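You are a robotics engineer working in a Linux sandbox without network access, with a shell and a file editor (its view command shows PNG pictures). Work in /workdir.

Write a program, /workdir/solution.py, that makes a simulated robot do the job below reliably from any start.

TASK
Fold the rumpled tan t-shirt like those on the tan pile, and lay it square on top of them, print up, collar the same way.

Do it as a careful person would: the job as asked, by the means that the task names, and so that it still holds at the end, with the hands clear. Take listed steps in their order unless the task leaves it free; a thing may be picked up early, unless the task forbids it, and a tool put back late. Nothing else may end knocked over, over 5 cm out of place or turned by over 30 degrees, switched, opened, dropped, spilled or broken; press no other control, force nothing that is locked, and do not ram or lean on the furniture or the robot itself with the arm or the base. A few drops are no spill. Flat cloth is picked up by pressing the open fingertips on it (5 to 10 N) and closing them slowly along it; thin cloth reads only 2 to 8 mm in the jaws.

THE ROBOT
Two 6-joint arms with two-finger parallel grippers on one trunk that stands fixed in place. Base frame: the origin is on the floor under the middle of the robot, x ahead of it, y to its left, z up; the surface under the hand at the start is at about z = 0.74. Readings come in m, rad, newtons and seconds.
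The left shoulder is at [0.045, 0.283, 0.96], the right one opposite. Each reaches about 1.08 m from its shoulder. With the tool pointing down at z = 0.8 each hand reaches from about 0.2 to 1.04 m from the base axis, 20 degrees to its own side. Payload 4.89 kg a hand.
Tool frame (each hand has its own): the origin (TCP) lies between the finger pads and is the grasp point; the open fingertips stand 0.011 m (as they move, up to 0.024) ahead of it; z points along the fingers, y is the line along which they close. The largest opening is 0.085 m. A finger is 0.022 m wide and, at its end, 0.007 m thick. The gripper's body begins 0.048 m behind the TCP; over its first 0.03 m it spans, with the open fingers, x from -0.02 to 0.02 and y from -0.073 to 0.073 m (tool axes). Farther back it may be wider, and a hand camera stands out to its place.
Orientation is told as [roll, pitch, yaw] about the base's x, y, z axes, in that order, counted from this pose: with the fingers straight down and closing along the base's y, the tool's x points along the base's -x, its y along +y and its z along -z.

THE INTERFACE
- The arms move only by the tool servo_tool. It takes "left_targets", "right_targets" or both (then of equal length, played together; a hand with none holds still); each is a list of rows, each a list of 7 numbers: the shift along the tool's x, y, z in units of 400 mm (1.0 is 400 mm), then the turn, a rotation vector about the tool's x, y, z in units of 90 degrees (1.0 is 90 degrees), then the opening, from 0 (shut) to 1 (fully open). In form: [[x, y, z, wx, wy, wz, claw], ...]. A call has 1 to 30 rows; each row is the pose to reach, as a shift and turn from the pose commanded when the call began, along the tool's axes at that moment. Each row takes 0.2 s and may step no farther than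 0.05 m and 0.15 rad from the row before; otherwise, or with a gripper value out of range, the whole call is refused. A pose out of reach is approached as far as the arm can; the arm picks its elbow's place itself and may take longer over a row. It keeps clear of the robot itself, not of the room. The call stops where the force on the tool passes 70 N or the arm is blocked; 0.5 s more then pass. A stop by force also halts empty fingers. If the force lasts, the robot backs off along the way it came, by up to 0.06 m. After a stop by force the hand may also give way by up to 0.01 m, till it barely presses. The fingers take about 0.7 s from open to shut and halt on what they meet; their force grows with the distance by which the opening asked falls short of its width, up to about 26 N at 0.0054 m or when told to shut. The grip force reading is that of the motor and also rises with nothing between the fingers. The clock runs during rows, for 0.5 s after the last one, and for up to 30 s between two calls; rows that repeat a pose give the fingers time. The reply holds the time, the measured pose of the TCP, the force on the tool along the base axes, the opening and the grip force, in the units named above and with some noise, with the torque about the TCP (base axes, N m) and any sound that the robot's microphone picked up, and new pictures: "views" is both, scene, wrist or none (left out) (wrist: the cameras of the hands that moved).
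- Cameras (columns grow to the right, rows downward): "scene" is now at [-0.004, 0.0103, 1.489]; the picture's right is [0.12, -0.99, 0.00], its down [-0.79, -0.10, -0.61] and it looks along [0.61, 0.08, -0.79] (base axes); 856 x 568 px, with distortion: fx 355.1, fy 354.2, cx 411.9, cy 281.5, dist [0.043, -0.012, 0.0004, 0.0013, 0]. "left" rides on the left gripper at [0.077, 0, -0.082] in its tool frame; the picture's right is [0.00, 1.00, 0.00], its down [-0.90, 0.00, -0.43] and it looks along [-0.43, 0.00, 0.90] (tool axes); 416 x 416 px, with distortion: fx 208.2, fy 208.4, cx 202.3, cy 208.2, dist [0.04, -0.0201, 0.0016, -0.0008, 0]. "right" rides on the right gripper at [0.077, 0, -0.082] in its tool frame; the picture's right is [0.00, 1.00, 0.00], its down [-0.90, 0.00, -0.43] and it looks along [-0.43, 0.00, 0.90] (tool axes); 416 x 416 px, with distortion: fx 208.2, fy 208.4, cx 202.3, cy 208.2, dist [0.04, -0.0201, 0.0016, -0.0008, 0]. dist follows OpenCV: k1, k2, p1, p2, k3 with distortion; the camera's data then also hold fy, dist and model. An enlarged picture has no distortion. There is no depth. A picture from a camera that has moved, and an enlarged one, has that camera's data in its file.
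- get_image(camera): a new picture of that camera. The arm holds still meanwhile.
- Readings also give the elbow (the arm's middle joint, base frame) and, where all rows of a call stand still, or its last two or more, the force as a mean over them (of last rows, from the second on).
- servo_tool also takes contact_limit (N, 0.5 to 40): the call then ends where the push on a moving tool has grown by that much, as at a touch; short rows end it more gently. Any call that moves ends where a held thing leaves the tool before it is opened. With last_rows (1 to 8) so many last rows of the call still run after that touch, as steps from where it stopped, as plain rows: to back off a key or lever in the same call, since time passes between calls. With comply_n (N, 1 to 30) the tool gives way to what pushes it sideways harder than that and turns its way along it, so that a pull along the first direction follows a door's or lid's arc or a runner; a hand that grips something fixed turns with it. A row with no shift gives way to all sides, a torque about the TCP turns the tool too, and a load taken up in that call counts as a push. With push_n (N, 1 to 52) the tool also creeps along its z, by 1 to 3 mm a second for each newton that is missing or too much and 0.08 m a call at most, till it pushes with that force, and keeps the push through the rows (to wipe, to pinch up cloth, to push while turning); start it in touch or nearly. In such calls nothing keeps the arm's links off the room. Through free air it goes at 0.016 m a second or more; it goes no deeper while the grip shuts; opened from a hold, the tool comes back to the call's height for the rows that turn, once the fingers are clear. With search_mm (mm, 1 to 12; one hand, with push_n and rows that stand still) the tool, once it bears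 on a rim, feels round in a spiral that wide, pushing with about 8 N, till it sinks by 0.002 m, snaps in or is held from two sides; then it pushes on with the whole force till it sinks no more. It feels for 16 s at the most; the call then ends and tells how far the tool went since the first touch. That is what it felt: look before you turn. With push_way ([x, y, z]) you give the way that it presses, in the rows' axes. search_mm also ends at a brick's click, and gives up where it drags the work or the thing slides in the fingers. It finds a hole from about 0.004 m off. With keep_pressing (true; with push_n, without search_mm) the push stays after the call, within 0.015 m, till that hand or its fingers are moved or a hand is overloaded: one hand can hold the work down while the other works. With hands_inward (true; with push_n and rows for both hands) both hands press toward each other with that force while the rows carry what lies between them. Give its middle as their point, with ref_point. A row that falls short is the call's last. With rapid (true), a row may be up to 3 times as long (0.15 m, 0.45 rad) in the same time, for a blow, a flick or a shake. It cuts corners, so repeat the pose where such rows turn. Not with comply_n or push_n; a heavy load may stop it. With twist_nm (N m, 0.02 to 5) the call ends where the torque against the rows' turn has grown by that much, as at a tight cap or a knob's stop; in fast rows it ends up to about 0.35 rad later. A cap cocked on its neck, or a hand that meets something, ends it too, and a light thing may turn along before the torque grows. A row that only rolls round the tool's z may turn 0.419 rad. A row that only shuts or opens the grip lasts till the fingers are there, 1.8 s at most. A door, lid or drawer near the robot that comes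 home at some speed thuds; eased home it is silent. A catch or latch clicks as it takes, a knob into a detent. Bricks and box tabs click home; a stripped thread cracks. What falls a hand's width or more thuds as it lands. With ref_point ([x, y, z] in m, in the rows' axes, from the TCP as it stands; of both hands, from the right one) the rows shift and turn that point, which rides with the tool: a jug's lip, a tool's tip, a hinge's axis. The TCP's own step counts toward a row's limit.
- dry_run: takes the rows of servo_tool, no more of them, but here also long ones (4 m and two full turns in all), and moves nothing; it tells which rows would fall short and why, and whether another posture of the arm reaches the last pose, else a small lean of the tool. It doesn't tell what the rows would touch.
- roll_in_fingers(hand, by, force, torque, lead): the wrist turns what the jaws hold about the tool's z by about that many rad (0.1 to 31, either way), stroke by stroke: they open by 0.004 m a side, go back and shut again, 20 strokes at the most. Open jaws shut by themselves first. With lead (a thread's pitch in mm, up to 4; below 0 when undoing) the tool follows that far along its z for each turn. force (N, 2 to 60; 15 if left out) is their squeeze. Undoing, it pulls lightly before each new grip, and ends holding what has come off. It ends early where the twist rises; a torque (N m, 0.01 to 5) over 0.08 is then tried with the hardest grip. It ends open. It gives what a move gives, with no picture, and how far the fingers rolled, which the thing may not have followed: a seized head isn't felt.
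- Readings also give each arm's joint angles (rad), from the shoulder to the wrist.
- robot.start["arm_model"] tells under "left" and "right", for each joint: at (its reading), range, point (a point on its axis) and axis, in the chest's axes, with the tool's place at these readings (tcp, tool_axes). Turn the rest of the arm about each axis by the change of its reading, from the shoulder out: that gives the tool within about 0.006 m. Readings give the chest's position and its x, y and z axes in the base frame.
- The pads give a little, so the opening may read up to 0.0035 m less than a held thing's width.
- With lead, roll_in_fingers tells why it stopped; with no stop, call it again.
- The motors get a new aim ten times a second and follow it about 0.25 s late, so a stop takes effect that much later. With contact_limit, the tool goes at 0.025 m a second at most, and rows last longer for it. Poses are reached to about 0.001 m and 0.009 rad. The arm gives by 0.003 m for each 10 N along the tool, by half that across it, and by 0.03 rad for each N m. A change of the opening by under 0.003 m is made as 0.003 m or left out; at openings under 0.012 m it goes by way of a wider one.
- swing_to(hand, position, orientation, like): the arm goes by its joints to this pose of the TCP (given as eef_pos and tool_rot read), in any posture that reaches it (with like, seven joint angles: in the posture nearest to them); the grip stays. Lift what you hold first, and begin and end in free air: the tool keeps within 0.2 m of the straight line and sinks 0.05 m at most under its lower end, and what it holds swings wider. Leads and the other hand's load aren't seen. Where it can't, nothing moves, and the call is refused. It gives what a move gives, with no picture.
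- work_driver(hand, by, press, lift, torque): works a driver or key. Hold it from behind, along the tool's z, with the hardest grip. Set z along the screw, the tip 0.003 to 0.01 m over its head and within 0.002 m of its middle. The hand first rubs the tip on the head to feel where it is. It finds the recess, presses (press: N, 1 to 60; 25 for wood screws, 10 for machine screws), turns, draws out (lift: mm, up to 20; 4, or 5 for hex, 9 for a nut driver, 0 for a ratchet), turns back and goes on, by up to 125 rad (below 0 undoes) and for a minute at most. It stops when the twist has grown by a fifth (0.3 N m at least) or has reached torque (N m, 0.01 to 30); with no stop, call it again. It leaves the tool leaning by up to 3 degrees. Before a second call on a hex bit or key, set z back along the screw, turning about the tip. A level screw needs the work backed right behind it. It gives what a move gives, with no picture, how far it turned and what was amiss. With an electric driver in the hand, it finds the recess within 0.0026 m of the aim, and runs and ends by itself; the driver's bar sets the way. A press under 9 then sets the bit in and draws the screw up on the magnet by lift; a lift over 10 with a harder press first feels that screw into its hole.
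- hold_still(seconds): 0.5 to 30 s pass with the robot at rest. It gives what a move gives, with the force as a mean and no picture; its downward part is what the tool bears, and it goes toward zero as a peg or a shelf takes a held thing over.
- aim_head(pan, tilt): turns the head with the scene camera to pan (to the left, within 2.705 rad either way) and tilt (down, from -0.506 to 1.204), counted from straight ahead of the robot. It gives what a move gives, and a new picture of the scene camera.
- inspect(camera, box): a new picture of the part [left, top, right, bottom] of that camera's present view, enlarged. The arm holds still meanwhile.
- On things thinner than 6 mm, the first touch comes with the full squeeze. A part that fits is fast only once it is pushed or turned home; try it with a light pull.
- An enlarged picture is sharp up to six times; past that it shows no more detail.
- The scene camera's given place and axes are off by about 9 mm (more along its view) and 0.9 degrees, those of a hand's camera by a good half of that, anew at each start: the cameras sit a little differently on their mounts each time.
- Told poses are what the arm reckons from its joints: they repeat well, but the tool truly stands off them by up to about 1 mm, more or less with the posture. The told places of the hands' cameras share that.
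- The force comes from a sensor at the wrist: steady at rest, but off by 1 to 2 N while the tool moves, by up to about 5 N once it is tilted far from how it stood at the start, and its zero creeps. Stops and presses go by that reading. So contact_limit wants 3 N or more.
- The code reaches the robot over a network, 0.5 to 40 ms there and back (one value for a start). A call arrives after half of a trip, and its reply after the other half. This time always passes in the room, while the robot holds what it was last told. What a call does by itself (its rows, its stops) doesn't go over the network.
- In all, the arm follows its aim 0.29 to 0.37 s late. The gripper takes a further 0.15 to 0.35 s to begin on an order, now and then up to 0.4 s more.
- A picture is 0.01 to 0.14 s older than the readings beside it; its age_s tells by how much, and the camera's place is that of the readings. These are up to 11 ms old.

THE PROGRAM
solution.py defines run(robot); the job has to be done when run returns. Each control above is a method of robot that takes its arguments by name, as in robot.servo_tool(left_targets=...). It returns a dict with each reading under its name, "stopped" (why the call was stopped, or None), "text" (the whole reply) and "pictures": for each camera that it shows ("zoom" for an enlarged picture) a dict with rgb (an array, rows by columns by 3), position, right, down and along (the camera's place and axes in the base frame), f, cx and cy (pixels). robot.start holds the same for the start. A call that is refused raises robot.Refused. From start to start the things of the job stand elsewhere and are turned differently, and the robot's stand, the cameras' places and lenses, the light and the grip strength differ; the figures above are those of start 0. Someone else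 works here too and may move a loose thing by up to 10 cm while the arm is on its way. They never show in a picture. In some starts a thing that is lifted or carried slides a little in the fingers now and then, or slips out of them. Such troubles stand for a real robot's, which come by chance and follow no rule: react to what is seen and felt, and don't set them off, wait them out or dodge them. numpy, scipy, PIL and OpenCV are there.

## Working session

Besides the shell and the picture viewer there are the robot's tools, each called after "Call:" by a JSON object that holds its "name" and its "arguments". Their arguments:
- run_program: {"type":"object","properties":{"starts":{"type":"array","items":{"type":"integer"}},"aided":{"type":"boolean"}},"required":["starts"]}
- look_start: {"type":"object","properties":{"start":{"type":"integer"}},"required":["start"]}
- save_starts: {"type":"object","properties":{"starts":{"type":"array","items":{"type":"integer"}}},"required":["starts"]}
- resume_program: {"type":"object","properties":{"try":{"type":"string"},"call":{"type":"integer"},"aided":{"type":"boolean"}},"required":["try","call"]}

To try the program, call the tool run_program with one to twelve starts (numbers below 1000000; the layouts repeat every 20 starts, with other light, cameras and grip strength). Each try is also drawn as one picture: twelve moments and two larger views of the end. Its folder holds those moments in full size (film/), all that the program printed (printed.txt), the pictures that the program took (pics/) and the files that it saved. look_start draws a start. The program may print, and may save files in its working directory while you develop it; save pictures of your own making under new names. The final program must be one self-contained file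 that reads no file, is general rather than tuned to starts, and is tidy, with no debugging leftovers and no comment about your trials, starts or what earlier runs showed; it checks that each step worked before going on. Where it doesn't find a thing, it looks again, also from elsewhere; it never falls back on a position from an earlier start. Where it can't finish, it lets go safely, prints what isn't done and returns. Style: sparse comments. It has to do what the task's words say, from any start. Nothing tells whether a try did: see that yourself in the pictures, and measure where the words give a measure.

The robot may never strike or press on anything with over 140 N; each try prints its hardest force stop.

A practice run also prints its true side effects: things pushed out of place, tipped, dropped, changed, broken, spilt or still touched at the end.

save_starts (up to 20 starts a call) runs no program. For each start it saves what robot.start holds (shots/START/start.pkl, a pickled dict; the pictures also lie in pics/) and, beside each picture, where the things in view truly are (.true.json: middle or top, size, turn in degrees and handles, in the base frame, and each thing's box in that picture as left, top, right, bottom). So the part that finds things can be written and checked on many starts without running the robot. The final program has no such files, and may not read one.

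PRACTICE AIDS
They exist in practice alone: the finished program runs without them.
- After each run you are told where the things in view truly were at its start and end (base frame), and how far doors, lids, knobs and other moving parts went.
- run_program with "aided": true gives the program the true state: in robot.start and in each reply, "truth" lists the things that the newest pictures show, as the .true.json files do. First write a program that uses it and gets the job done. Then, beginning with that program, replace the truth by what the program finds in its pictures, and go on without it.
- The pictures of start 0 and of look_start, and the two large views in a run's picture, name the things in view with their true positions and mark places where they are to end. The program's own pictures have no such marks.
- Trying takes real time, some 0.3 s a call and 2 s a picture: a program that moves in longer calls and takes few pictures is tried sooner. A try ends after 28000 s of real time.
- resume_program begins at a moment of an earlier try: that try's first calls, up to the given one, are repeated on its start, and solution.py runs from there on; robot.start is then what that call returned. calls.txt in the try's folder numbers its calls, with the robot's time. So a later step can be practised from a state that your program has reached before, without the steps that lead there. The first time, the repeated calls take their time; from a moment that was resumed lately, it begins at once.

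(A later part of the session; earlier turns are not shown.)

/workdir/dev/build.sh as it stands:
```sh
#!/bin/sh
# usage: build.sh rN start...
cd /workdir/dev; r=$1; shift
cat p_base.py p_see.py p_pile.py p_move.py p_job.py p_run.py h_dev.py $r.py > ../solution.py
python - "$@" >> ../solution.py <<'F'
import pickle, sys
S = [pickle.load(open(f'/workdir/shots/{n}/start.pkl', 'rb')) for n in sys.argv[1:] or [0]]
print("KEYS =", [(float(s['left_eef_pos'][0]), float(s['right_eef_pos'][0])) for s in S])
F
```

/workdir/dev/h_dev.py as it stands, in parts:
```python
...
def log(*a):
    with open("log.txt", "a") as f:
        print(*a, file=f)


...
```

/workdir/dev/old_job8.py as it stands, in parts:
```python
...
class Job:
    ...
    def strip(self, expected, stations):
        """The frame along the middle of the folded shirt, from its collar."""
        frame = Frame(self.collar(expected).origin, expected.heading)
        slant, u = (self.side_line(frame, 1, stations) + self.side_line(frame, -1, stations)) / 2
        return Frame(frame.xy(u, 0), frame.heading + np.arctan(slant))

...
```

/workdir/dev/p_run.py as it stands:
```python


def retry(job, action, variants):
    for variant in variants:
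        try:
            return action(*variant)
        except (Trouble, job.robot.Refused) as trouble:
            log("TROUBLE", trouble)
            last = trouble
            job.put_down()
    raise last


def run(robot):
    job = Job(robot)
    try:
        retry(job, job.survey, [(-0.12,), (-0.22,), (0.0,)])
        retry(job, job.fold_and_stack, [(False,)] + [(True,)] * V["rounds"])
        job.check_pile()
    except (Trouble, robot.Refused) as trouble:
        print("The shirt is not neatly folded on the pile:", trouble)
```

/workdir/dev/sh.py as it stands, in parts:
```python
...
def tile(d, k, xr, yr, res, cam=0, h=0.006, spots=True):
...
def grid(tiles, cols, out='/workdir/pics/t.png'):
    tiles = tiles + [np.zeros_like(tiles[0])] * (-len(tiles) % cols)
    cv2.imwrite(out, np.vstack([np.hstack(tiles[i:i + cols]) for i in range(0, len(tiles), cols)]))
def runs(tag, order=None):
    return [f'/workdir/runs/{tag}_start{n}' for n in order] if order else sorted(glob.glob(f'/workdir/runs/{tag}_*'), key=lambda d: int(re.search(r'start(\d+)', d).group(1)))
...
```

```bash
cd /workdir && cat dev/p_see.py; cat dev/sh.py
```

```text
# Seeing: every picture is redrawn as a plan of the table.

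CELL = 0.0015
PLAN_CORNER = vec(1.2, 0.66)
PLAN_ROWS, PLAN_COLS = 700, 1060
CLOTH_CONTRAST = 0.14, 0.18
CAMERAS = ("scene",) + HANDS
MOUNT_SPREAD = np.array([[6, 6, 12, 10, 10, 10], [3.5, 3.5, 7, 6, 6, 6], [3.5, 3.5, 7, 6, 6, 6]]) / 1000


def to_xy(px):
    return PLAN_CORNER - np.asarray(px, float)[..., ::-1] * CELL


def to_px(xy):
    return ((PLAN_CORNER - xy) / CELL)[..., ::-1]


PLAN = to_xy(np.dstack(np.meshgrid(np.arange(PLAN_COLS), np.arange(PLAN_ROWS)))).astype("f4")


def blur(image, sigma):
    return cv2.GaussianBlur(image.astype("f4"), (0, 0), sigma)


def grown(mask, by):
    if by < 0:
        return cv2.distanceTransform(mask.astype("u1"), cv2.DIST_L2, 5) > -by / CELL
    return cv2.distanceTransform((~mask).astype("u1"), cv2.DIST_L2, 5) <= by / CELL


def patches(mask, least_area=0.004):
    _, labels, stats, _ = cv2.connectedComponentsWithStats(mask.astype("u1"), connectivity=4)
    order = 1 + np.argsort(-stats[1:, cv2.CC_STAT_AREA])
    return [labels == i for i in order if stats[i, cv2.CC_STAT_AREA] * CELL**2 > least_area]


def polygon(points):
    return cv2.fillPoly(np.zeros(PLAN.shape[:2], "u1"), [to_px(points).round().astype("i4")], 1) > 0


def tint(rgb, sigma=1.2):
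    """Excess of green: low on the brown table, high on the tan cloth, in warm or cold light."""
    return np.log(blur(rgb, sigma) + 4) @ np.float32([-1, 2, -1])


def two_levels(values):
    cut = np.percentile(values, [5, 95]).mean()
    for _ in range(5):
        low, high = np.median(values[values < cut]), np.median(values[values >= cut])
        cut = (low + high) / 2
    return low, high


def detail(rgb):
    grey = np.log(blur(rgb[..., 1], 1) + 12)
    return grey - blur(grey, 6)


class View:
    def __init__(self, camera, picture, mount):
        self.camera, self.picture = camera, picture
        self.remount(mount)

    def remount(self, mount):
        told = np.stack([self.picture[k] for k in ("right", "down", "along")], 1)
        self.axes = told @ Rotation.from_rotvec(mount[3:]).as_matrix()
        self.origin = self.picture["position"] + told @ mount[:3]

    def pixels(self, xy, height):
        p = self.picture
        d = xy @ self.axes[:2].astype("f4") + ((at((0, 0), height) - self.origin) @ self.axes).astype("f4")
        x, y = (d[..., i] / np.maximum(d[..., 2], 1e-3) for i in (0, 1))
        k1, k2, p1, p2, k3 = np.float32(p.get("dist", [0] * 5))
        r2 = np.minimum(x * x + y * y, 3)
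        radial = 1 + r2 * (k1 + r2 * (k2 + r2 * k3))
        col = p["cx"] + p["f"] * (x * radial + 2 * p1 * x * y + p2 * (r2 + 2 * x * x))
        row = p["cy"] + p.get("fy", p["f"]) * (y * radial + 2 * p2 * x * y + p1 * (r2 + 2 * y * y))
        return np.where(r2 < 3, col, -9).astype("f4"), row.astype("f4")

    def plan(self, height, cells=PLAN):
        """The picture as if all lay at this height, and where it shows anything."""
        col, row = self.pixels(cells, height)
        rgb = np.ascontiguousarray(self.picture["rgb"])
        above_fingers = self.picture["cy"] + 0.11 * self.picture["f"]
        last_row = rgb.shape[0] - 3 if self.camera == "scene" else above_fingers
        seen = (col > 2) & (col < rgb.shape[1] - 3) & (row > 2) & (row < last_row)
        return cv2.remap(rgb, col, row, cv2.INTER_LINEAR), seen


def shared_rays(views, reach, half=11, height=0.01):
    """Rays (camera axes) from each view to small marks that at least three of them show."""
    plans = [view.plan(height) for view in views]
    images = [detail(rgb) for rgb, _ in plans]
    span = half + reach
    inner = np.pad(np.ones((PLAN_ROWS - 2 * span, PLAN_COLS - 2 * span), bool), span)
    usable = [grown(seen, -1.5 * half * CELL) & inner for _, seen in plans]
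    shared = (usable[0] & (sum(usable) > 2)).astype("u1")
    rays = []
    for c, r in cv2.goodFeaturesToTrack(images[0], 400, 0.003, 10, mask=shared, blockSize=9)[:, 0].astype(int):
        mark = images[0][r - half:r + half + 1, c - half:c + half + 1]
        found = np.zeros((len(views), 3))
        for i, view in enumerate(views):
            if not usable[i][r, c]:
                continue
            around = images[i][r - span:r + span + 1, c - span:c + span + 1]
            fit = cv2.matchTemplate(around, mark, cv2.TM_CCOEFF_NORMED)
            _, best, _, (a, b) = cv2.minMaxLoc(fit)
            rival = cv2.circle(fit.copy(), (a, b), 4, -1, -1).max()
            if best < max(0.75, rival + 0.06) or max(abs(a - reach), abs(b - reach)) == reach:
                continue
            before, after = vec(fit[b, a - 1], fit[b - 1, a]), vec(fit[b, a + 1], fit[b + 1, a])
            px = vec(c + a, r + b) - reach + 0.5 * (before - after) / (before + after - 2 * best - 1e-6)
            ray = (at(to_xy(px), height) - view.origin) @ view.axes
            found[i] = ray / length(ray)
        if found.any(1).sum() > 2:
            rays.append(found)
    return np.array(rays)


def fit_mounts(views):
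    """Offsets of the cameras on their mounts that make their rays meet, the lowest on the table."""
    def meet(x, rays, weight):
        mounts = dict(zip(CAMERAS, x.reshape(3, 6) * MOUNT_SPREAD))
        for view in views:
            view.remount(mounts[view.camera])
        d = np.einsum("vij,kvj->kvi", np.array([view.axes for view in views]), rays)
        origins = np.array([view.origin for view in views])
        across = (np.eye(3) - d[..., :, None] * d[..., None, :]) * weight[..., None, None]
        points = np.linalg.solve(across.sum(1), np.einsum("kvij,vj->ki", across, origins)[..., None])[..., 0]
        gaps = points[:, None] - origins
        return points[:, 2], (gaps - d * (gaps * d).sum(-1, keepdims=True)) * (weight > 0)[..., None]

    def errors(x):
        heights, gaps = meet(x, rays, weight)
        sag = heights[flat].mean() - TABLE - 0.001
        return np.r_[(gaps * np.sqrt(weight)[..., None]).ravel() / 0.002, x, sag / 0.0007]

    x = np.zeros(18)
    for reach in (24, 16):
        rays = shared_rays(views, reach)
        if len(rays) < 20:
            break
        weight = rays.any(-1) * 1.0
        for scale in (0.008, 0.004, 0.002, 0.002):
            heights, gaps = meet(x, rays, weight)
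            sure = length(gaps).max(1) <= max(2 * scale, np.median(length(gaps).max(1)))
            flat = sure & (abs(heights - np.percentile(heights[sure], 10, method="nearest")) < 0.003)
            weight = rays.any(-1) / (1 + (length(gaps) / scale) ** 2) ** 2
            now = errors(x)
            slopes = np.stack([(errors(x + 0.01 * e) - now) / 0.01 for e in np.eye(18)], 1)
            x = x - np.linalg.lstsq(slopes, now, rcond=None)[0]
        meet(x, rays, weight)
    return dict(zip(CAMERAS, x.reshape(3, 6) * MOUNT_SPREAD))


def drift(before, after, mask, height):
    """How far the thing under the mask has clearly moved between two views."""
    old, new = (np.clip(detail(view.plan(height)[0]), -0.08, 0.08) for view in (before, after))
    mask, reach = grown(mask, 0.01), 80
    x, y, w, h = cv2.boundingRect(mask.astype("u1"))
    mark = (old * mask)[y:y + h, x:x + w]
    around = np.pad(new, reach)[y:y + h + 2 * reach, x:x + w + 2 * reach]
    fit = cv2.matchTemplate(around, mark, cv2.TM_CCORR) / (mark**2).sum()
    _, best, _, place = cv2.minMaxLoc(fit)
    log("DRIFT", height, round(best, 2), round(float(fit[reach, reach]), 2), place)
    moved = best > max(0.35, 1.6 * fit[reach - 2:reach + 3, reach - 2:reach + 3].max())
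    return (to_xy(place) - to_xy((reach, reach))) * moved


def shows_print(view, collar, mask, height=0.006):
    green = np.log(blur(view.plan(height)[0][..., 1], 0.8) + 12)
    ink = cv2.morphologyEx(green, cv2.MORPH_BLACKHAT, np.ones((9, 9), "u1")) > 0.25
    chest = collar.box(-0.09, 0.09, 0.14, 0.33)
    share = (ink & polygon(chest) & grown(mask, -0.015)).sum() / polygon(chest).sum()
    log("PRINT", round(share, 3))
    return share > 0.04


class Shape:
    """The outline of a piece of cloth on the table."""

    COLLAR = np.array([[0.079, 0.002], [0.06, 0.009], [0.04, 0.014], [0.02, 0.017], [0.0, 0.018],
                       [0.088, 0.01], [0.098, 0.019], [0.11, 0.025], [0.125, 0.032]])

    def __init__(self, mask):
        self.mask = mask
        inside, outside = (cv2.distanceTransform(m.astype("u1"), cv2.DIST_L2, 5) for m in (mask, ~mask))
        self.depths = (inside - outside - np.where(mask, 0.5, -0.5)) * CELL
        outline = max(cv2.findContours(mask.astype("u1"), cv2.RETR_EXTERNAL, cv2.CHAIN_APPROX_NONE)[0], key=len)
        self.outline = to_xy(outline[:, 0])
        self.middle = PLAN[mask].mean(0, dtype=float)

    def depth(self, xy):
        cols, rows = to_px(np.atleast_2d(xy)).T
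        return ndimage.map_coordinates(self.depths, [rows, cols], order=1, mode="nearest").squeeze()

    def edge(self, start, direction):
        """The last point of cloth on a line."""
        line = start + np.outer(np.arange(-0.3, 0.8, 0.001), direction)
        inside = np.flatnonzero(self.depth(line) > 0)
        expect(len(inside), "the shirt does not lie as expected")
        return line[inside[-1]]

    def side(self, frame, side, stations):
        """u of a side edge at each v."""
        return np.array([frame.uv(self.edge(frame.xy(0, v), side * frame.left))[0] for v in stations])

    def corner(self, direction):
        reach = self.outline @ direction
        return self.outline[reach > reach.max() - 0.003].mean(0)

    def collar(self, near=None):
        """The frame between the two tips of the collar, found on the outline, or None."""
        ring = ndimage.gaussian_filter1d(self.outline, 1.5, axis=0, mode="wrap")
        bulge = length(ring - (np.roll(ring, 7, 0) + np.roll(ring, -7, 0)) / 2)
        bulge *= self.depth((np.roll(ring, 7, 0) + np.roll(ring, -7, 0)) / 2) > 0
        tips = ring[(bulge == ndimage.maximum_filter1d(bulge, 9, mode="wrap")) & (bulge > 0.0012)]
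        u, v = np.vstack([self.COLLAR, self.COLLAR * [-1, 1]]).T
        best, least = None, 0.007 if near else 0.005
        for a in tips:
            for b in tips[abs(length(tips - a) - 0.152) < 0.03]:
                frame = Frame((a + b) / 2, angle_of(a - b) - QUARTER)
                frame.origin += 0.002 * frame.ahead
                if near and (length(frame.origin - near.origin) > 0.16 or frame.ahead @ near.ahead < 0.8):
                    continue
                misfit = np.abs(self.depth(frame.xy(u * length(a - b) / 0.155, v))).mean()
                if misfit < least and self.depth(frame.xy(vec(-0.07, 0, 0.07), vec(0.05, 0.06, 0.05))).min() > 0.01:
                    best, least = frame, misfit
        return best


class Table:
    def __init__(self, view):
        rgb, seen = view.plan(0)
        values = tint(rgb, 2.5)
        before_robot = seen & (abs(PLAN - vec(0.65, -0.1)) < (0.25, 0.45)).all(-1)
        low, high = two_levels(values[before_robot])
        bare = patches(grown(seen & (blur(values, 3) < low + 0.35 * (high - low)), -0.006), 0.1)
        expect(bare, "the table is not in sight")
        top = grown(bare[0], 0.006)
        xs = np.array([PLAN[cells, 0, 0][[-1, 0]] for cells in top.T if cells.any()], float)
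        ys = np.array([PLAN[0, cells, 1][[-1, 0]] for cells in top if cells.any()], float)
        self.near, self.right = (np.percentile(ends[:, 0], 30) for ends in (xs, ys))
        self.far, self.left = (np.percentile(ends[:, 1], 70) for ends in (xs, ys))
        self.corners = np.array([[self.near, self.right], [self.near, self.left], [self.far, self.left], [self.far, self.right]])
        self.mask = grown(polygon(self.corners), -0.004)
        self.levels = {}

    def bears(self, points):
        return ((points > self.corners[0] + 0.005) & (points < self.corners[2] - 0.005)).all()

    def tone(self, view, height):
        """0 on the bare table and 1 on cloth, and where that is known."""
        rgb, seen = view.plan(height)
        seen &= self.mask
        values = tint(rgb)
        if view.camera not in self.levels:
            low, high = two_levels(values[seen & (rgb.max(-1) < 235)])
            self.levels[view.camera] = low, np.clip(high - low, *CLOTH_CONTRAST)
        low, contrast = self.levels[view.camera]
        return np.where(rgb.min(-1) > 215, 1, (values - low) / contrast), seen

    def cloth(self, views, height=0.003):
        """Cells that no view shows bare."""
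        covered, known = self.mask.copy(), np.zeros_like(self.mask)
        for view in views:
            tone, seen = self.tone(view, height)
            covered &= ~seen | ((tone > 0.65) & (blur(tone, 3) > 0.45))
            known |= seen
        return grown(grown(ndimage.binary_fill_holes(covered & known), -0.0015), 0.0015)
import sys, glob, os, re, pickle, ast
exec(open('/workdir/dev/p_base.py').read() + open('/workdir/dev/p_see.py').read())
OFF = {5: (.05, -.05), 9: (.05, -.05), 6: (.05, 0), 10: (0, .05), 11: (0, -.05), 12: (.1, .1), 18: (.1, .05), 19: (.1, 0), 7: (.1, 0), 14: (.1, .05)}
def views(d, k):
    L = pickle.load(open(f'{d}/look_{k}.pkl', 'rb'))
    return [View(c, p, L['mounts'][c]) for c, p in L['views']]
def tile(d, k, xr, yr, res, cam=0, h=0.006, spots=True):
    n = int(re.search(r'start(\d+)', d).group(1)) % 20; off = np.array(OFF.get(n, (0, 0)))
    X, Y = np.meshgrid(xr[1] - res * np.arange(round((xr[1] - xr[0]) / res)), yr[1] - res * np.arange(round((yr[1] - yr[0]) / res)), indexing='ij')
    cells = (np.dstack([X, Y]) + off).astype('f4')
    if not os.path.exists(f'{d}/look_{k}.pkl'): return np.zeros(X.shape + (3,), 'u1')
    im = views(d, k)[cam].plan(h, cells)[0][..., ::-1].astype('f4')
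    im = np.clip(im * min(2, 200 / np.percentile(im[..., 1], 90)), 0, 255).astype('u1')
    px = lambda p: tuple(((np.array([xr[1], yr[1]]) + off - p) / res)[::-1].round().astype(int).tolist())
    for line in open(d + '/log.txt') if spots else ():
        if line.startswith(f'SPOTS {k} '):
            for x, y, a in ast.literal_eval(line.split(' ', 2)[2]):
                cv2.line(im, px(vec(x, y) - .0175 * unit(a)), px(vec(x, y) + .0175 * unit(a)), (0, 0, 255), 1)
    if yr[0] < -.6 and h > .02:
        cv2.rectangle(im, px(off + (.516 + .186, -.563 + .143)), px(off + (.516 - .186, -.563 - .143)), (255, 255, 0), 1)
    cv2.putText(im, f"{os.path.basename(d).replace('_start', ' ')} #{k}", (4, im.shape[0] - 5), 0, .5, (255, 255, 255))
    return im
def grid(tiles, cols, out='/workdir/pics/t.png'):
    tiles = tiles + [np.zeros_like(tiles[0])] * (-len(tiles) % cols)
    cv2.imwrite(out, np.vstack([np.hstack(tiles[i:i + cols]) for i in range(0, len(tiles), cols)]))
def runs(tag, order=None):
    return [f'/workdir/runs/{tag}_start{n}' for n in order] if order else sorted(glob.glob(f'/workdir/runs/{tag}_*'), key=lambda d: int(re.search(r'start(\d+)', d).group(1)))
ORDER = [0, 1, 2, 3, 4, 8, 13, 15, 5, 12, 19, 10]
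def table_of(d):
    L = pickle.load(open(f'{d}/look_0.pkl', 'rb'))
    S = [View(c, p, L['mounts'][c]) for c, p in pickle.load(open(f'{d}/survey.pkl', 'rb'))]
    t = Table(S[0]); t.cloth(S, .02); return t
def off_of(d): return np.array(OFF.get(int(re.search(r'start(\d+)', d).group(1)) % 20, (0, 0)))
def shape_of(d, k, t=None, h=.003):
    t = t or table_of(d); o = off_of(d)
    pile = polygon(o + [(.3, -.74), (.73, -.74), (.73, -.395), (.3, -.395)])
    return Shape(patches(t.cloth(views(d, k), h) & ~pile, .02)[0])
def variants(d): return ast.literal_eval(open(d + '/log.txt').readline())
import json
from PIL import Image
def pic(f):
    j=json.load(open(f[:-4]+'.json')); j['rgb']=np.array(Image.open(f).convert('RGB'))
    return {k:(np.array(v) if isinstance(v,list) else v) for k,v in j.items()}
```

```bash
cd /workdir && dev/build.sh r14 120 121 122 123 125 127 129 131 134 130 132 138 && python -c "import ast;ast.parse(open('solution.py').read())" && tail -1 solution.py | cut -c1-200
```

```text
KEYS = [(0.5381, 0.725), (0.603, 0.6447), (0.6714, 0.527), (0.5251, 0.6078), (0.5469, 0.6575), (0.5547, 0.5632), (0.547, 0.5776), (0.5492, 0.5286), (0.5716, 0.7025), (0.5905, 0.5285), (0.5021, 0.55), 
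```

Call:
{"name": "run_program", "arguments": {"starts": [120,121,122,123,125,127,129,131,134,130,132,138]}}

```text
start 120: the program ran to its end; ended at 202 s after 79 calls; force stops 0; side effects: none; picture: runs/019_start120/film.png
truly, at the start (base frame, m): tan t-shirt middle [0.564, 0.019, 0.751], its own corners (two of the hem, then the upper outer ends) [[0.628, -0.031, 0.764], [0.432, 0.141, 0.764], [0.579, -0.287, 0.741], [0.553, 0.323, 0.741]], the middle of its top edge [0.775, 0.041, 0.742], 46% lying open; folded tan t-shirt middle [0.516, -0.563, 0.769], turned -89.0 degrees; folded tan t-shirt middle [0.522, -0.558, 0.749], turned -91.0 degrees
truly, at the end (base frame, m): tan t-shirt middle [0.491, -0.568, 0.793], its own corners (two of the hem, then the upper outer ends) [[0.636, -0.536, 0.781], [0.614, -0.597, 0.789], [0.445, -0.61, 0.793], [0.543, -0.611, 0.805]], the middle of its top edge [0.676, -0.562, 0.781], 27% lying open; folded tan t-shirt middle [0.516, -0.563, 0.769], turned -89.0 degrees; folded tan t-shirt middle [0.522, -0.558, 0.749], turned -91.0 degrees

start 121: the program ran to its end; ended at 238 s after 92 calls; force stops 0; side effects: none; picture: runs/019_start121/film.png
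truly, at the start (base frame, m): tan t-shirt middle [0.557, 0.055, 0.751], its own corners (two of the hem, then the upper outer ends) [[0.625, 0.011, 0.764], [0.414, 0.164, 0.764], [0.6, -0.248, 0.741], [0.518, 0.357, 0.741]], the middle of its top edge [0.765, 0.098, 0.742], 46% lying open; folded tan t-shirt middle [0.516, -0.563, 0.769], turned -89.0 degrees; folded tan t-shirt middle [0.522, -0.558, 0.749], turned -91.0 degrees; stew carton middle [0.624, 0.659, 0.809], turned -91.0 degrees
truly, at the end (base frame, m): tan t-shirt middle [0.492, -0.562, 0.793], its own corners (two of the hem, then the upper outer ends) [[0.626, -0.54, 0.787], [0.621, -0.601, 0.792], [0.496, -0.603, 0.785], [0.545, -0.577, 0.785]], the middle of its top edge [0.673, -0.557, 0.781], 28% lying open; folded tan t-shirt middle [0.516, -0.563, 0.769], turned -89.0 degrees; folded tan t-shirt middle [0.522, -0.558, 0.749], turned -91.0 degrees; stew carton middle [0.624, 0.659, 0.809], turned -91.0 degrees

start 122: the program ran to its end; ended at 423 s after 198 calls; force stops 0; side effects: none; picture: runs/019_start122/film.png
truly, at the start (base frame, m): tan t-shirt middle [0.482, 0.018, 0.751], its own corners (two of the hem, then the upper outer ends) [[0.555, -0.017, 0.764], [0.324, 0.106, 0.764], [0.567, -0.276, 0.741], [0.4, 0.311, 0.741]], the middle of its top edge [0.682, 0.088, 0.742], 46% lying open; stew carton middle [0.624, 0.659, 0.809], turned -91.0 degrees; heater sleeve middle [0.624, 0.706, 0.806], turned -91.0 degrees
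truly, at the end (base frame, m): tan t-shirt middle [0.624, 0.012, 0.764], its own corners (two of the hem, then the upper outer ends) [[0.554, 0.0, 0.765], [0.51, -0.017, 0.746], [0.61, 0.083, 0.786], [0.59, 0.084, 0.741]], the middle of its top edge [0.827, -0.038, 0.771], 25% lying open
The shirt is not neatly folded on the pile: the collar is hidden

start 123: the program ran to its end; ended at 209 s after 78 calls; force stops 0; side effects: none; picture: runs/019_start123/film.png
truly, at the start (base frame, m): tan t-shirt middle [0.474, -0.05, 0.751], its own corners (two of the hem, then the upper outer ends) [[0.545, -0.09, 0.764], [0.324, 0.049, 0.764], [0.537, -0.35, 0.741], [0.415, 0.248, 0.741]], the middle of its top edge [0.679, 0.005, 0.742], 46% lying open; folded tan t-shirt middle [0.516, -0.563, 0.769], turned -89.0 degrees; folded tan t-shirt middle [0.522, -0.558, 0.749], turned -91.0 degrees
truly, at the end (base frame, m): tan t-shirt middle [0.492, -0.566, 0.793], its own corners (two of the hem, then the upper outer ends) [[0.629, -0.557, 0.79], [0.623, -0.618, 0.79], [0.439, -0.621, 0.791], [0.542, -0.596, 0.797]], the middle of its top edge [0.672, -0.559, 0.781], 28% lying open; folded tan t-shirt middle [0.516, -0.563, 0.769], turned -89.0 degrees; folded tan t-shirt middle [0.522, -0.558, 0.749], turned -91.0 degrees; stew carton middle [0.624, 0.659, 0.809], turned -91.0 degrees

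start 125: the program ran to its end; ended at 209 s after 77 calls; force stops 0; side effects: none; picture: runs/019_start125/film.png
truly, at the start (base frame, m): tan t-shirt middle [0.582, -0.065, 0.751], its own corners (two of the hem, then the upper outer ends) [[0.659, -0.091, 0.764], [0.417, 0.006, 0.763], [0.697, -0.348, 0.741], [0.471, 0.219, 0.741]], the middle of its top edge [0.774, 0.026, 0.742], 46% lying open; folded tan t-shirt middle [0.566, -0.613, 0.769], turned -89.0 degrees; folded tan t-shirt middle [0.572, -0.608, 0.749], turned -91.0 degrees
truly, at the end (base frame, m): tan t-shirt middle [0.532, -0.609, 0.794], its own corners (two of the hem, then the upper outer ends) [[0.677, -0.576, 0.782], [0.655, -0.653, 0.794], [0.51, -0.659, 0.787], [0.572, -0.643, 0.787]], the middle of its top edge [0.715, -0.596, 0.781], 28% lying open; folded tan t-shirt middle [0.566, -0.613, 0.769], turned -89.0 degrees; folded tan t-shirt middle [0.572, -0.608, 0.749], turned -91.0 degrees; stew carton middle [0.674, 0.609, 0.809], turned -91.0 degrees; heater sleeve middle [0.674, 0.656, 0.806], turned -91.0 degrees

start 127: the program ran to its end; ended at 241 s after 88 calls; force stops 0; side effects: none; picture: runs/019_start127/film.png
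truly, at the start (base frame, m): tan t-shirt middle [0.661, 0.041, 0.751], its own corners (two of the hem, then the upper outer ends) [[0.722, -0.012, 0.764], [0.535, 0.17, 0.764], [0.66, -0.265, 0.741], [0.665, 0.345, 0.741]], the middle of its top edge [0.873, 0.053, 0.742], 46% lying open; folded tan t-shirt middle [0.616, -0.563, 0.769], turned -89.0 degrees; folded tan t-shirt middle [0.622, -0.558, 0.749], turned -91.0 degrees
truly, at the end (base frame, m): tan t-shirt middle [0.59, -0.561, 0.792], its own corners (two of the hem, then the upper outer ends) [[0.739, -0.515, 0.781], [0.716, -0.601, 0.79], [0.558, -0.625, 0.804], [0.625, -0.584, 0.784]], the middle of its top edge [0.78, -0.55, 0.781], 29% lying open; folded tan t-shirt middle [0.616, -0.563, 0.769], turned -89.0 degrees; folded tan t-shirt middle [0.622, -0.558, 0.749], turned -91.0 degrees

start 129: the program ran to its end; ended at 205 s after 77 calls; force stops 0; side effects: none; picture: runs/019_start129/film.png
truly, at the start (base frame, m): tan t-shirt middle [0.613, -0.06, 0.751], its own corners (two of the hem, then the upper outer ends) [[0.68, -0.107, 0.764], [0.475, 0.054, 0.764], [0.644, -0.365, 0.741], [0.586, 0.243, 0.741]], the middle of its top edge [0.823, -0.027, 0.742], 46% lying open; folded tan t-shirt middle [0.566, -0.613, 0.769], turned -89.0 degrees; folded tan t-shirt middle [0.572, -0.608, 0.749], turned -91.0 degrees
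truly, at the end (base frame, m): tan t-shirt middle [0.529, -0.6, 0.793], its own corners (two of the hem, then the upper outer ends) [[0.662, -0.582, 0.785], [0.657, -0.652, 0.79], [0.502, -0.64, 0.788], [0.513, -0.55, 0.788]], the middle of its top edge [0.719, -0.591, 0.781], 29% lying open; folded tan t-shirt middle [0.566, -0.613, 0.769], turned -89.0 degrees; folded tan t-shirt middle [0.572, -0.608, 0.749], turned -91.0 degrees

start 131: the program ran to its end; ended at 195 s after 78 calls; force stops 0; side effects: none; picture: runs/019_start131/film.png
truly, at the start (base frame, m): tan t-shirt middle [0.544, -0.002, 0.751], its own corners (two of the hem, then the upper outer ends) [[0.619, -0.032, 0.764], [0.383, 0.077, 0.763], [0.645, -0.291, 0.741], [0.447, 0.286, 0.741]], the middle of its top edge [0.74, 0.079, 0.742], 46% lying open; folded tan t-shirt middle [0.516, -0.612, 0.769], turned -89.0 degrees; folded tan t-shirt middle [0.522, -0.608, 0.749], turned -91.0 degrees
truly, at the end (base frame, m): tan t-shirt middle [0.489, -0.617, 0.794], its own corners (two of the hem, then the upper outer ends) [[0.633, -0.595, 0.787], [0.626, -0.675, 0.794], [0.453, -0.654, 0.787], [0.529, -0.658, 0.804]], the middle of its top edge [0.666, -0.607, 0.781], 27% lying open; folded tan t-shirt middle [0.517, -0.612, 0.769], turned -89.0 degrees; folded tan t-shirt middle [0.522, -0.608, 0.749], turned -91.0 degrees; stew carton middle [0.624, 0.609, 0.809], turned -91.0 degrees; heater sleeve middle [0.624, 0.656, 0.806], turned -91.0 degrees

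start 134: the program ran to its end; ended at 236 s after 88 calls; force stops 0; side effects: none; picture: runs/019_start134/film.png
truly, at the start (base frame, m): tan t-shirt middle [0.639, 0.075, 0.751], its own corners (two of the hem, then the upper outer ends) [[0.704, 0.026, 0.764], [0.504, 0.194, 0.763], [0.66, -0.23, 0.741], [0.621, 0.379, 0.741]], the middle of its top edge [0.849, 0.102, 0.742], 46% lying open; folded tan t-shirt middle [0.616, -0.513, 0.769], turned -89.0 degrees; folded tan t-shirt middle [0.622, -0.508, 0.749], turned -91.0 degrees
truly, at the end (base frame, m): tan t-shirt middle [0.594, -0.513, 0.794], its own corners (two of the hem, then the upper outer ends) [[0.74, -0.487, 0.786], [0.73, -0.563, 0.789], [0.569, -0.573, 0.794], [0.614, -0.534, 0.785]], the middle of its top edge [0.767, -0.5, 0.781], 27% lying open; folded tan t-shirt middle [0.616, -0.513, 0.769], turned -89.0 degrees; folded tan t-shirt middle [0.622, -0.508, 0.749], turned -91.0 degrees

start 130: the program ran to its end; ended at 234 s after 88 calls; force stops 0; side effects: none; picture: runs/019_start130/film.png
truly, at the start (base frame, m): tan t-shirt middle [0.551, 0.04, 0.751], its own corners (two of the hem, then the upper outer ends) [[0.627, 0.01, 0.764], [0.389, 0.117, 0.763], [0.655, -0.248, 0.741], [0.452, 0.327, 0.741]], the middle of its top edge [0.746, 0.123, 0.742], 46% lying open
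truly, at the end (base frame, m): tan t-shirt middle [0.489, -0.516, 0.792], its own corners (two of the hem, then the upper outer ends) [[0.631, -0.472, 0.79], [0.615, -0.536, 0.789], [0.461, -0.548, 0.791], [0.545, -0.552, 0.805]], the middle of its top edge [0.678, -0.513, 0.781], 28% lying open; folded tan t-shirt middle [0.517, -0.512, 0.769], turned -89.0 degrees; folded tan t-shirt middle [0.522, -0.508, 0.749], turned -91.0 degrees

start 132: the program ran to its end; ended at 239 s after 89 calls; force stops 0; side effects: none; picture: runs/019_start132/film.png
truly, at the start (base frame, m): tan t-shirt middle [0.656, 0.123, 0.751], its own corners (two of the hem, then the upper outer ends) [[0.728, 0.087, 0.764], [0.501, 0.216, 0.763], [0.732, -0.173, 0.741], [0.584, 0.419, 0.741]], the middle of its top edge [0.858, 0.188, 0.742], 46% lying open; folded tan t-shirt middle [0.616, -0.463, 0.769], turned -89.0 degrees
truly, at the end (base frame, m): tan t-shirt middle [0.594, -0.468, 0.794], its own corners (two of the hem, then the upper outer ends) [[0.752, -0.413, 0.781], [0.733, -0.507, 0.789], [0.55, -0.498, 0.784], [0.602, -0.472, 0.785]], the middle of its top edge [0.78, -0.462, 0.781], 28% lying open; folded tan t-shirt middle [0.616, -0.463, 0.769], turned -89.0 degrees; folded tan t-shirt middle [0.622, -0.458, 0.749], turned -91.0 degrees

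start 138: the program ran to its end; ended at 232 s after 88 calls; force stops 0; side effects: none; picture: runs/019_start138/film.png
truly, at the start (base frame, m): tan t-shirt middle [0.646, 0.019, 0.751], its own corners (two of the hem, then the upper outer ends) [[0.716, -0.022, 0.764], [0.498, 0.12, 0.763], [0.704, -0.282, 0.741], [0.592, 0.318, 0.741]], the middle of its top edge [0.852, 0.071, 0.742], 46% lying open; folded tan t-shirt middle [0.616, -0.513, 0.769], turned -89.0 degrees; folded tan t-shirt middle [0.622, -0.508, 0.749], turned -91.0 degrees
truly, at the end (base frame, m): tan t-shirt middle [0.59, -0.512, 0.794], its own corners (two of the hem, then the upper outer ends) [[0.733, -0.476, 0.781], [0.733, -0.561, 0.788], [0.576, -0.515, 0.785], [0.605, -0.486, 0.784]], the middle of its top edge [0.773, -0.514, 0.781], 28% lying open; folded tan t-shirt middle [0.616, -0.513, 0.769], turned -89.0 degrees; folded tan t-shirt middle [0.622, -0.508, 0.749], turned -91.0 degrees
```

```bash
cd /workdir && cat > /tmp/a.py <<'E'
exec(open('/workdir/dev/sh.py').read())
R=runs('019',[120,121,122,123,125,127,129,131,134,130,132,138])
grid([tile(d,'end',(0.28,0.74),(-0.79,-0.34),0.0012,cam=1,h=.05) for d in R],4)
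for d in R:
    print(d[-3:], [l.strip()[:150] for l in open(d+'/log.txt') if l.startswith(('CHECK','TROUBLE','MISSED'))])
E
python /tmp/a.py
```

```text
120 ['CHECK 0.054 0.2948070764541626 0.3583906292915344 [-0.005 -0.     0.001 -0.004] [0.009 0.008 0.006 0.007]']
121 ['MISSED the hem stays behind', 'CHECK 0.068 0.2892436385154724 0.3408281207084656 [ 0.006  0.008 -0.003 -0.005] [ 0.01   0.019  0.003 -0.006]']
122 ['TROUBLE stopped in row 1 (right hand): the held thing left the tool; the commanded pose is now the measured one', 'MISSED the collar is hidden', 'MISSED the collar is hidden', 'TROUBLE the shirt is not spread out', 'MISSED the collar is hidden', 'MISSED the collar is hidden', 'MISSED the collar is hidden', 'MISSED the collar is hidden', 'MISSED the collar is hidden', 'MISSED the collar is hidden', 'MISSED the collar is hidden', 'TROUBLE the collar is hidden']
123 ['CHECK 0.058 0.3022176921367645 0.3557877242565155 [-0.011  0.002  0.013  0.   ] [ 0.012  0.003 -0.002  0.007]']
125 ['CHECK 0.064 0.29659658670425415 0.35720089077949524 [0.008 0.015 0.011 0.003] [0.01  0.013 0.014 0.01 ]']
127 ['MISSED the far corner is out of reach', 'CHECK 0.058 0.30300000309944153 0.36899998784065247 [-0.006  0.006  0.02   0.007] [ 0.005 -0.006  0.003  0.013]']
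129 ['CHECK 0.062000000000000006 0.3014999330043793 0.36299991607666016 [0.004 0.017 0.02  0.007] [0.011 0.009 0.012 0.014]']
131 ['CHECK 0.06999999999999999 0.2849999964237213 0.3465000092983246 [-0.005 -0.008  0.     0.003] [ 0.016  0.009 -0.002  0.004]']
134 ['MISSED the far corner is out of reach', 'CHECK 0.064 0.2965536117553711 0.3399497866630554 [-0.008  0.002  0.008 -0.002] [ 0.016  0.011 -0.008 -0.002]']
130 ['MISSED the far corner is out of reach', 'CHECK 0.060000000000000005 0.2979028522968292 0.3603748381137848 [ 0.001  0.011  0.002 -0.008] [0.003 0.01  0.013 0.005]']
132 ['MISSED the far corner is out of reach', 'CHECK 0.060000000000000005 0.3021024465560913 0.35232800245285034 [-0.006  0.003 -0.002 -0.011] [ 0.005  0.009 -0.002 -0.006]']
138 ['MISSED the far corner is out of reach', 'CHECK 0.062000000000000006 0.29773709177970886 0.35075777769088745 [-0.006  0.005  0.003 -0.008] [0.01  0.012 0.004 0.002]']
```

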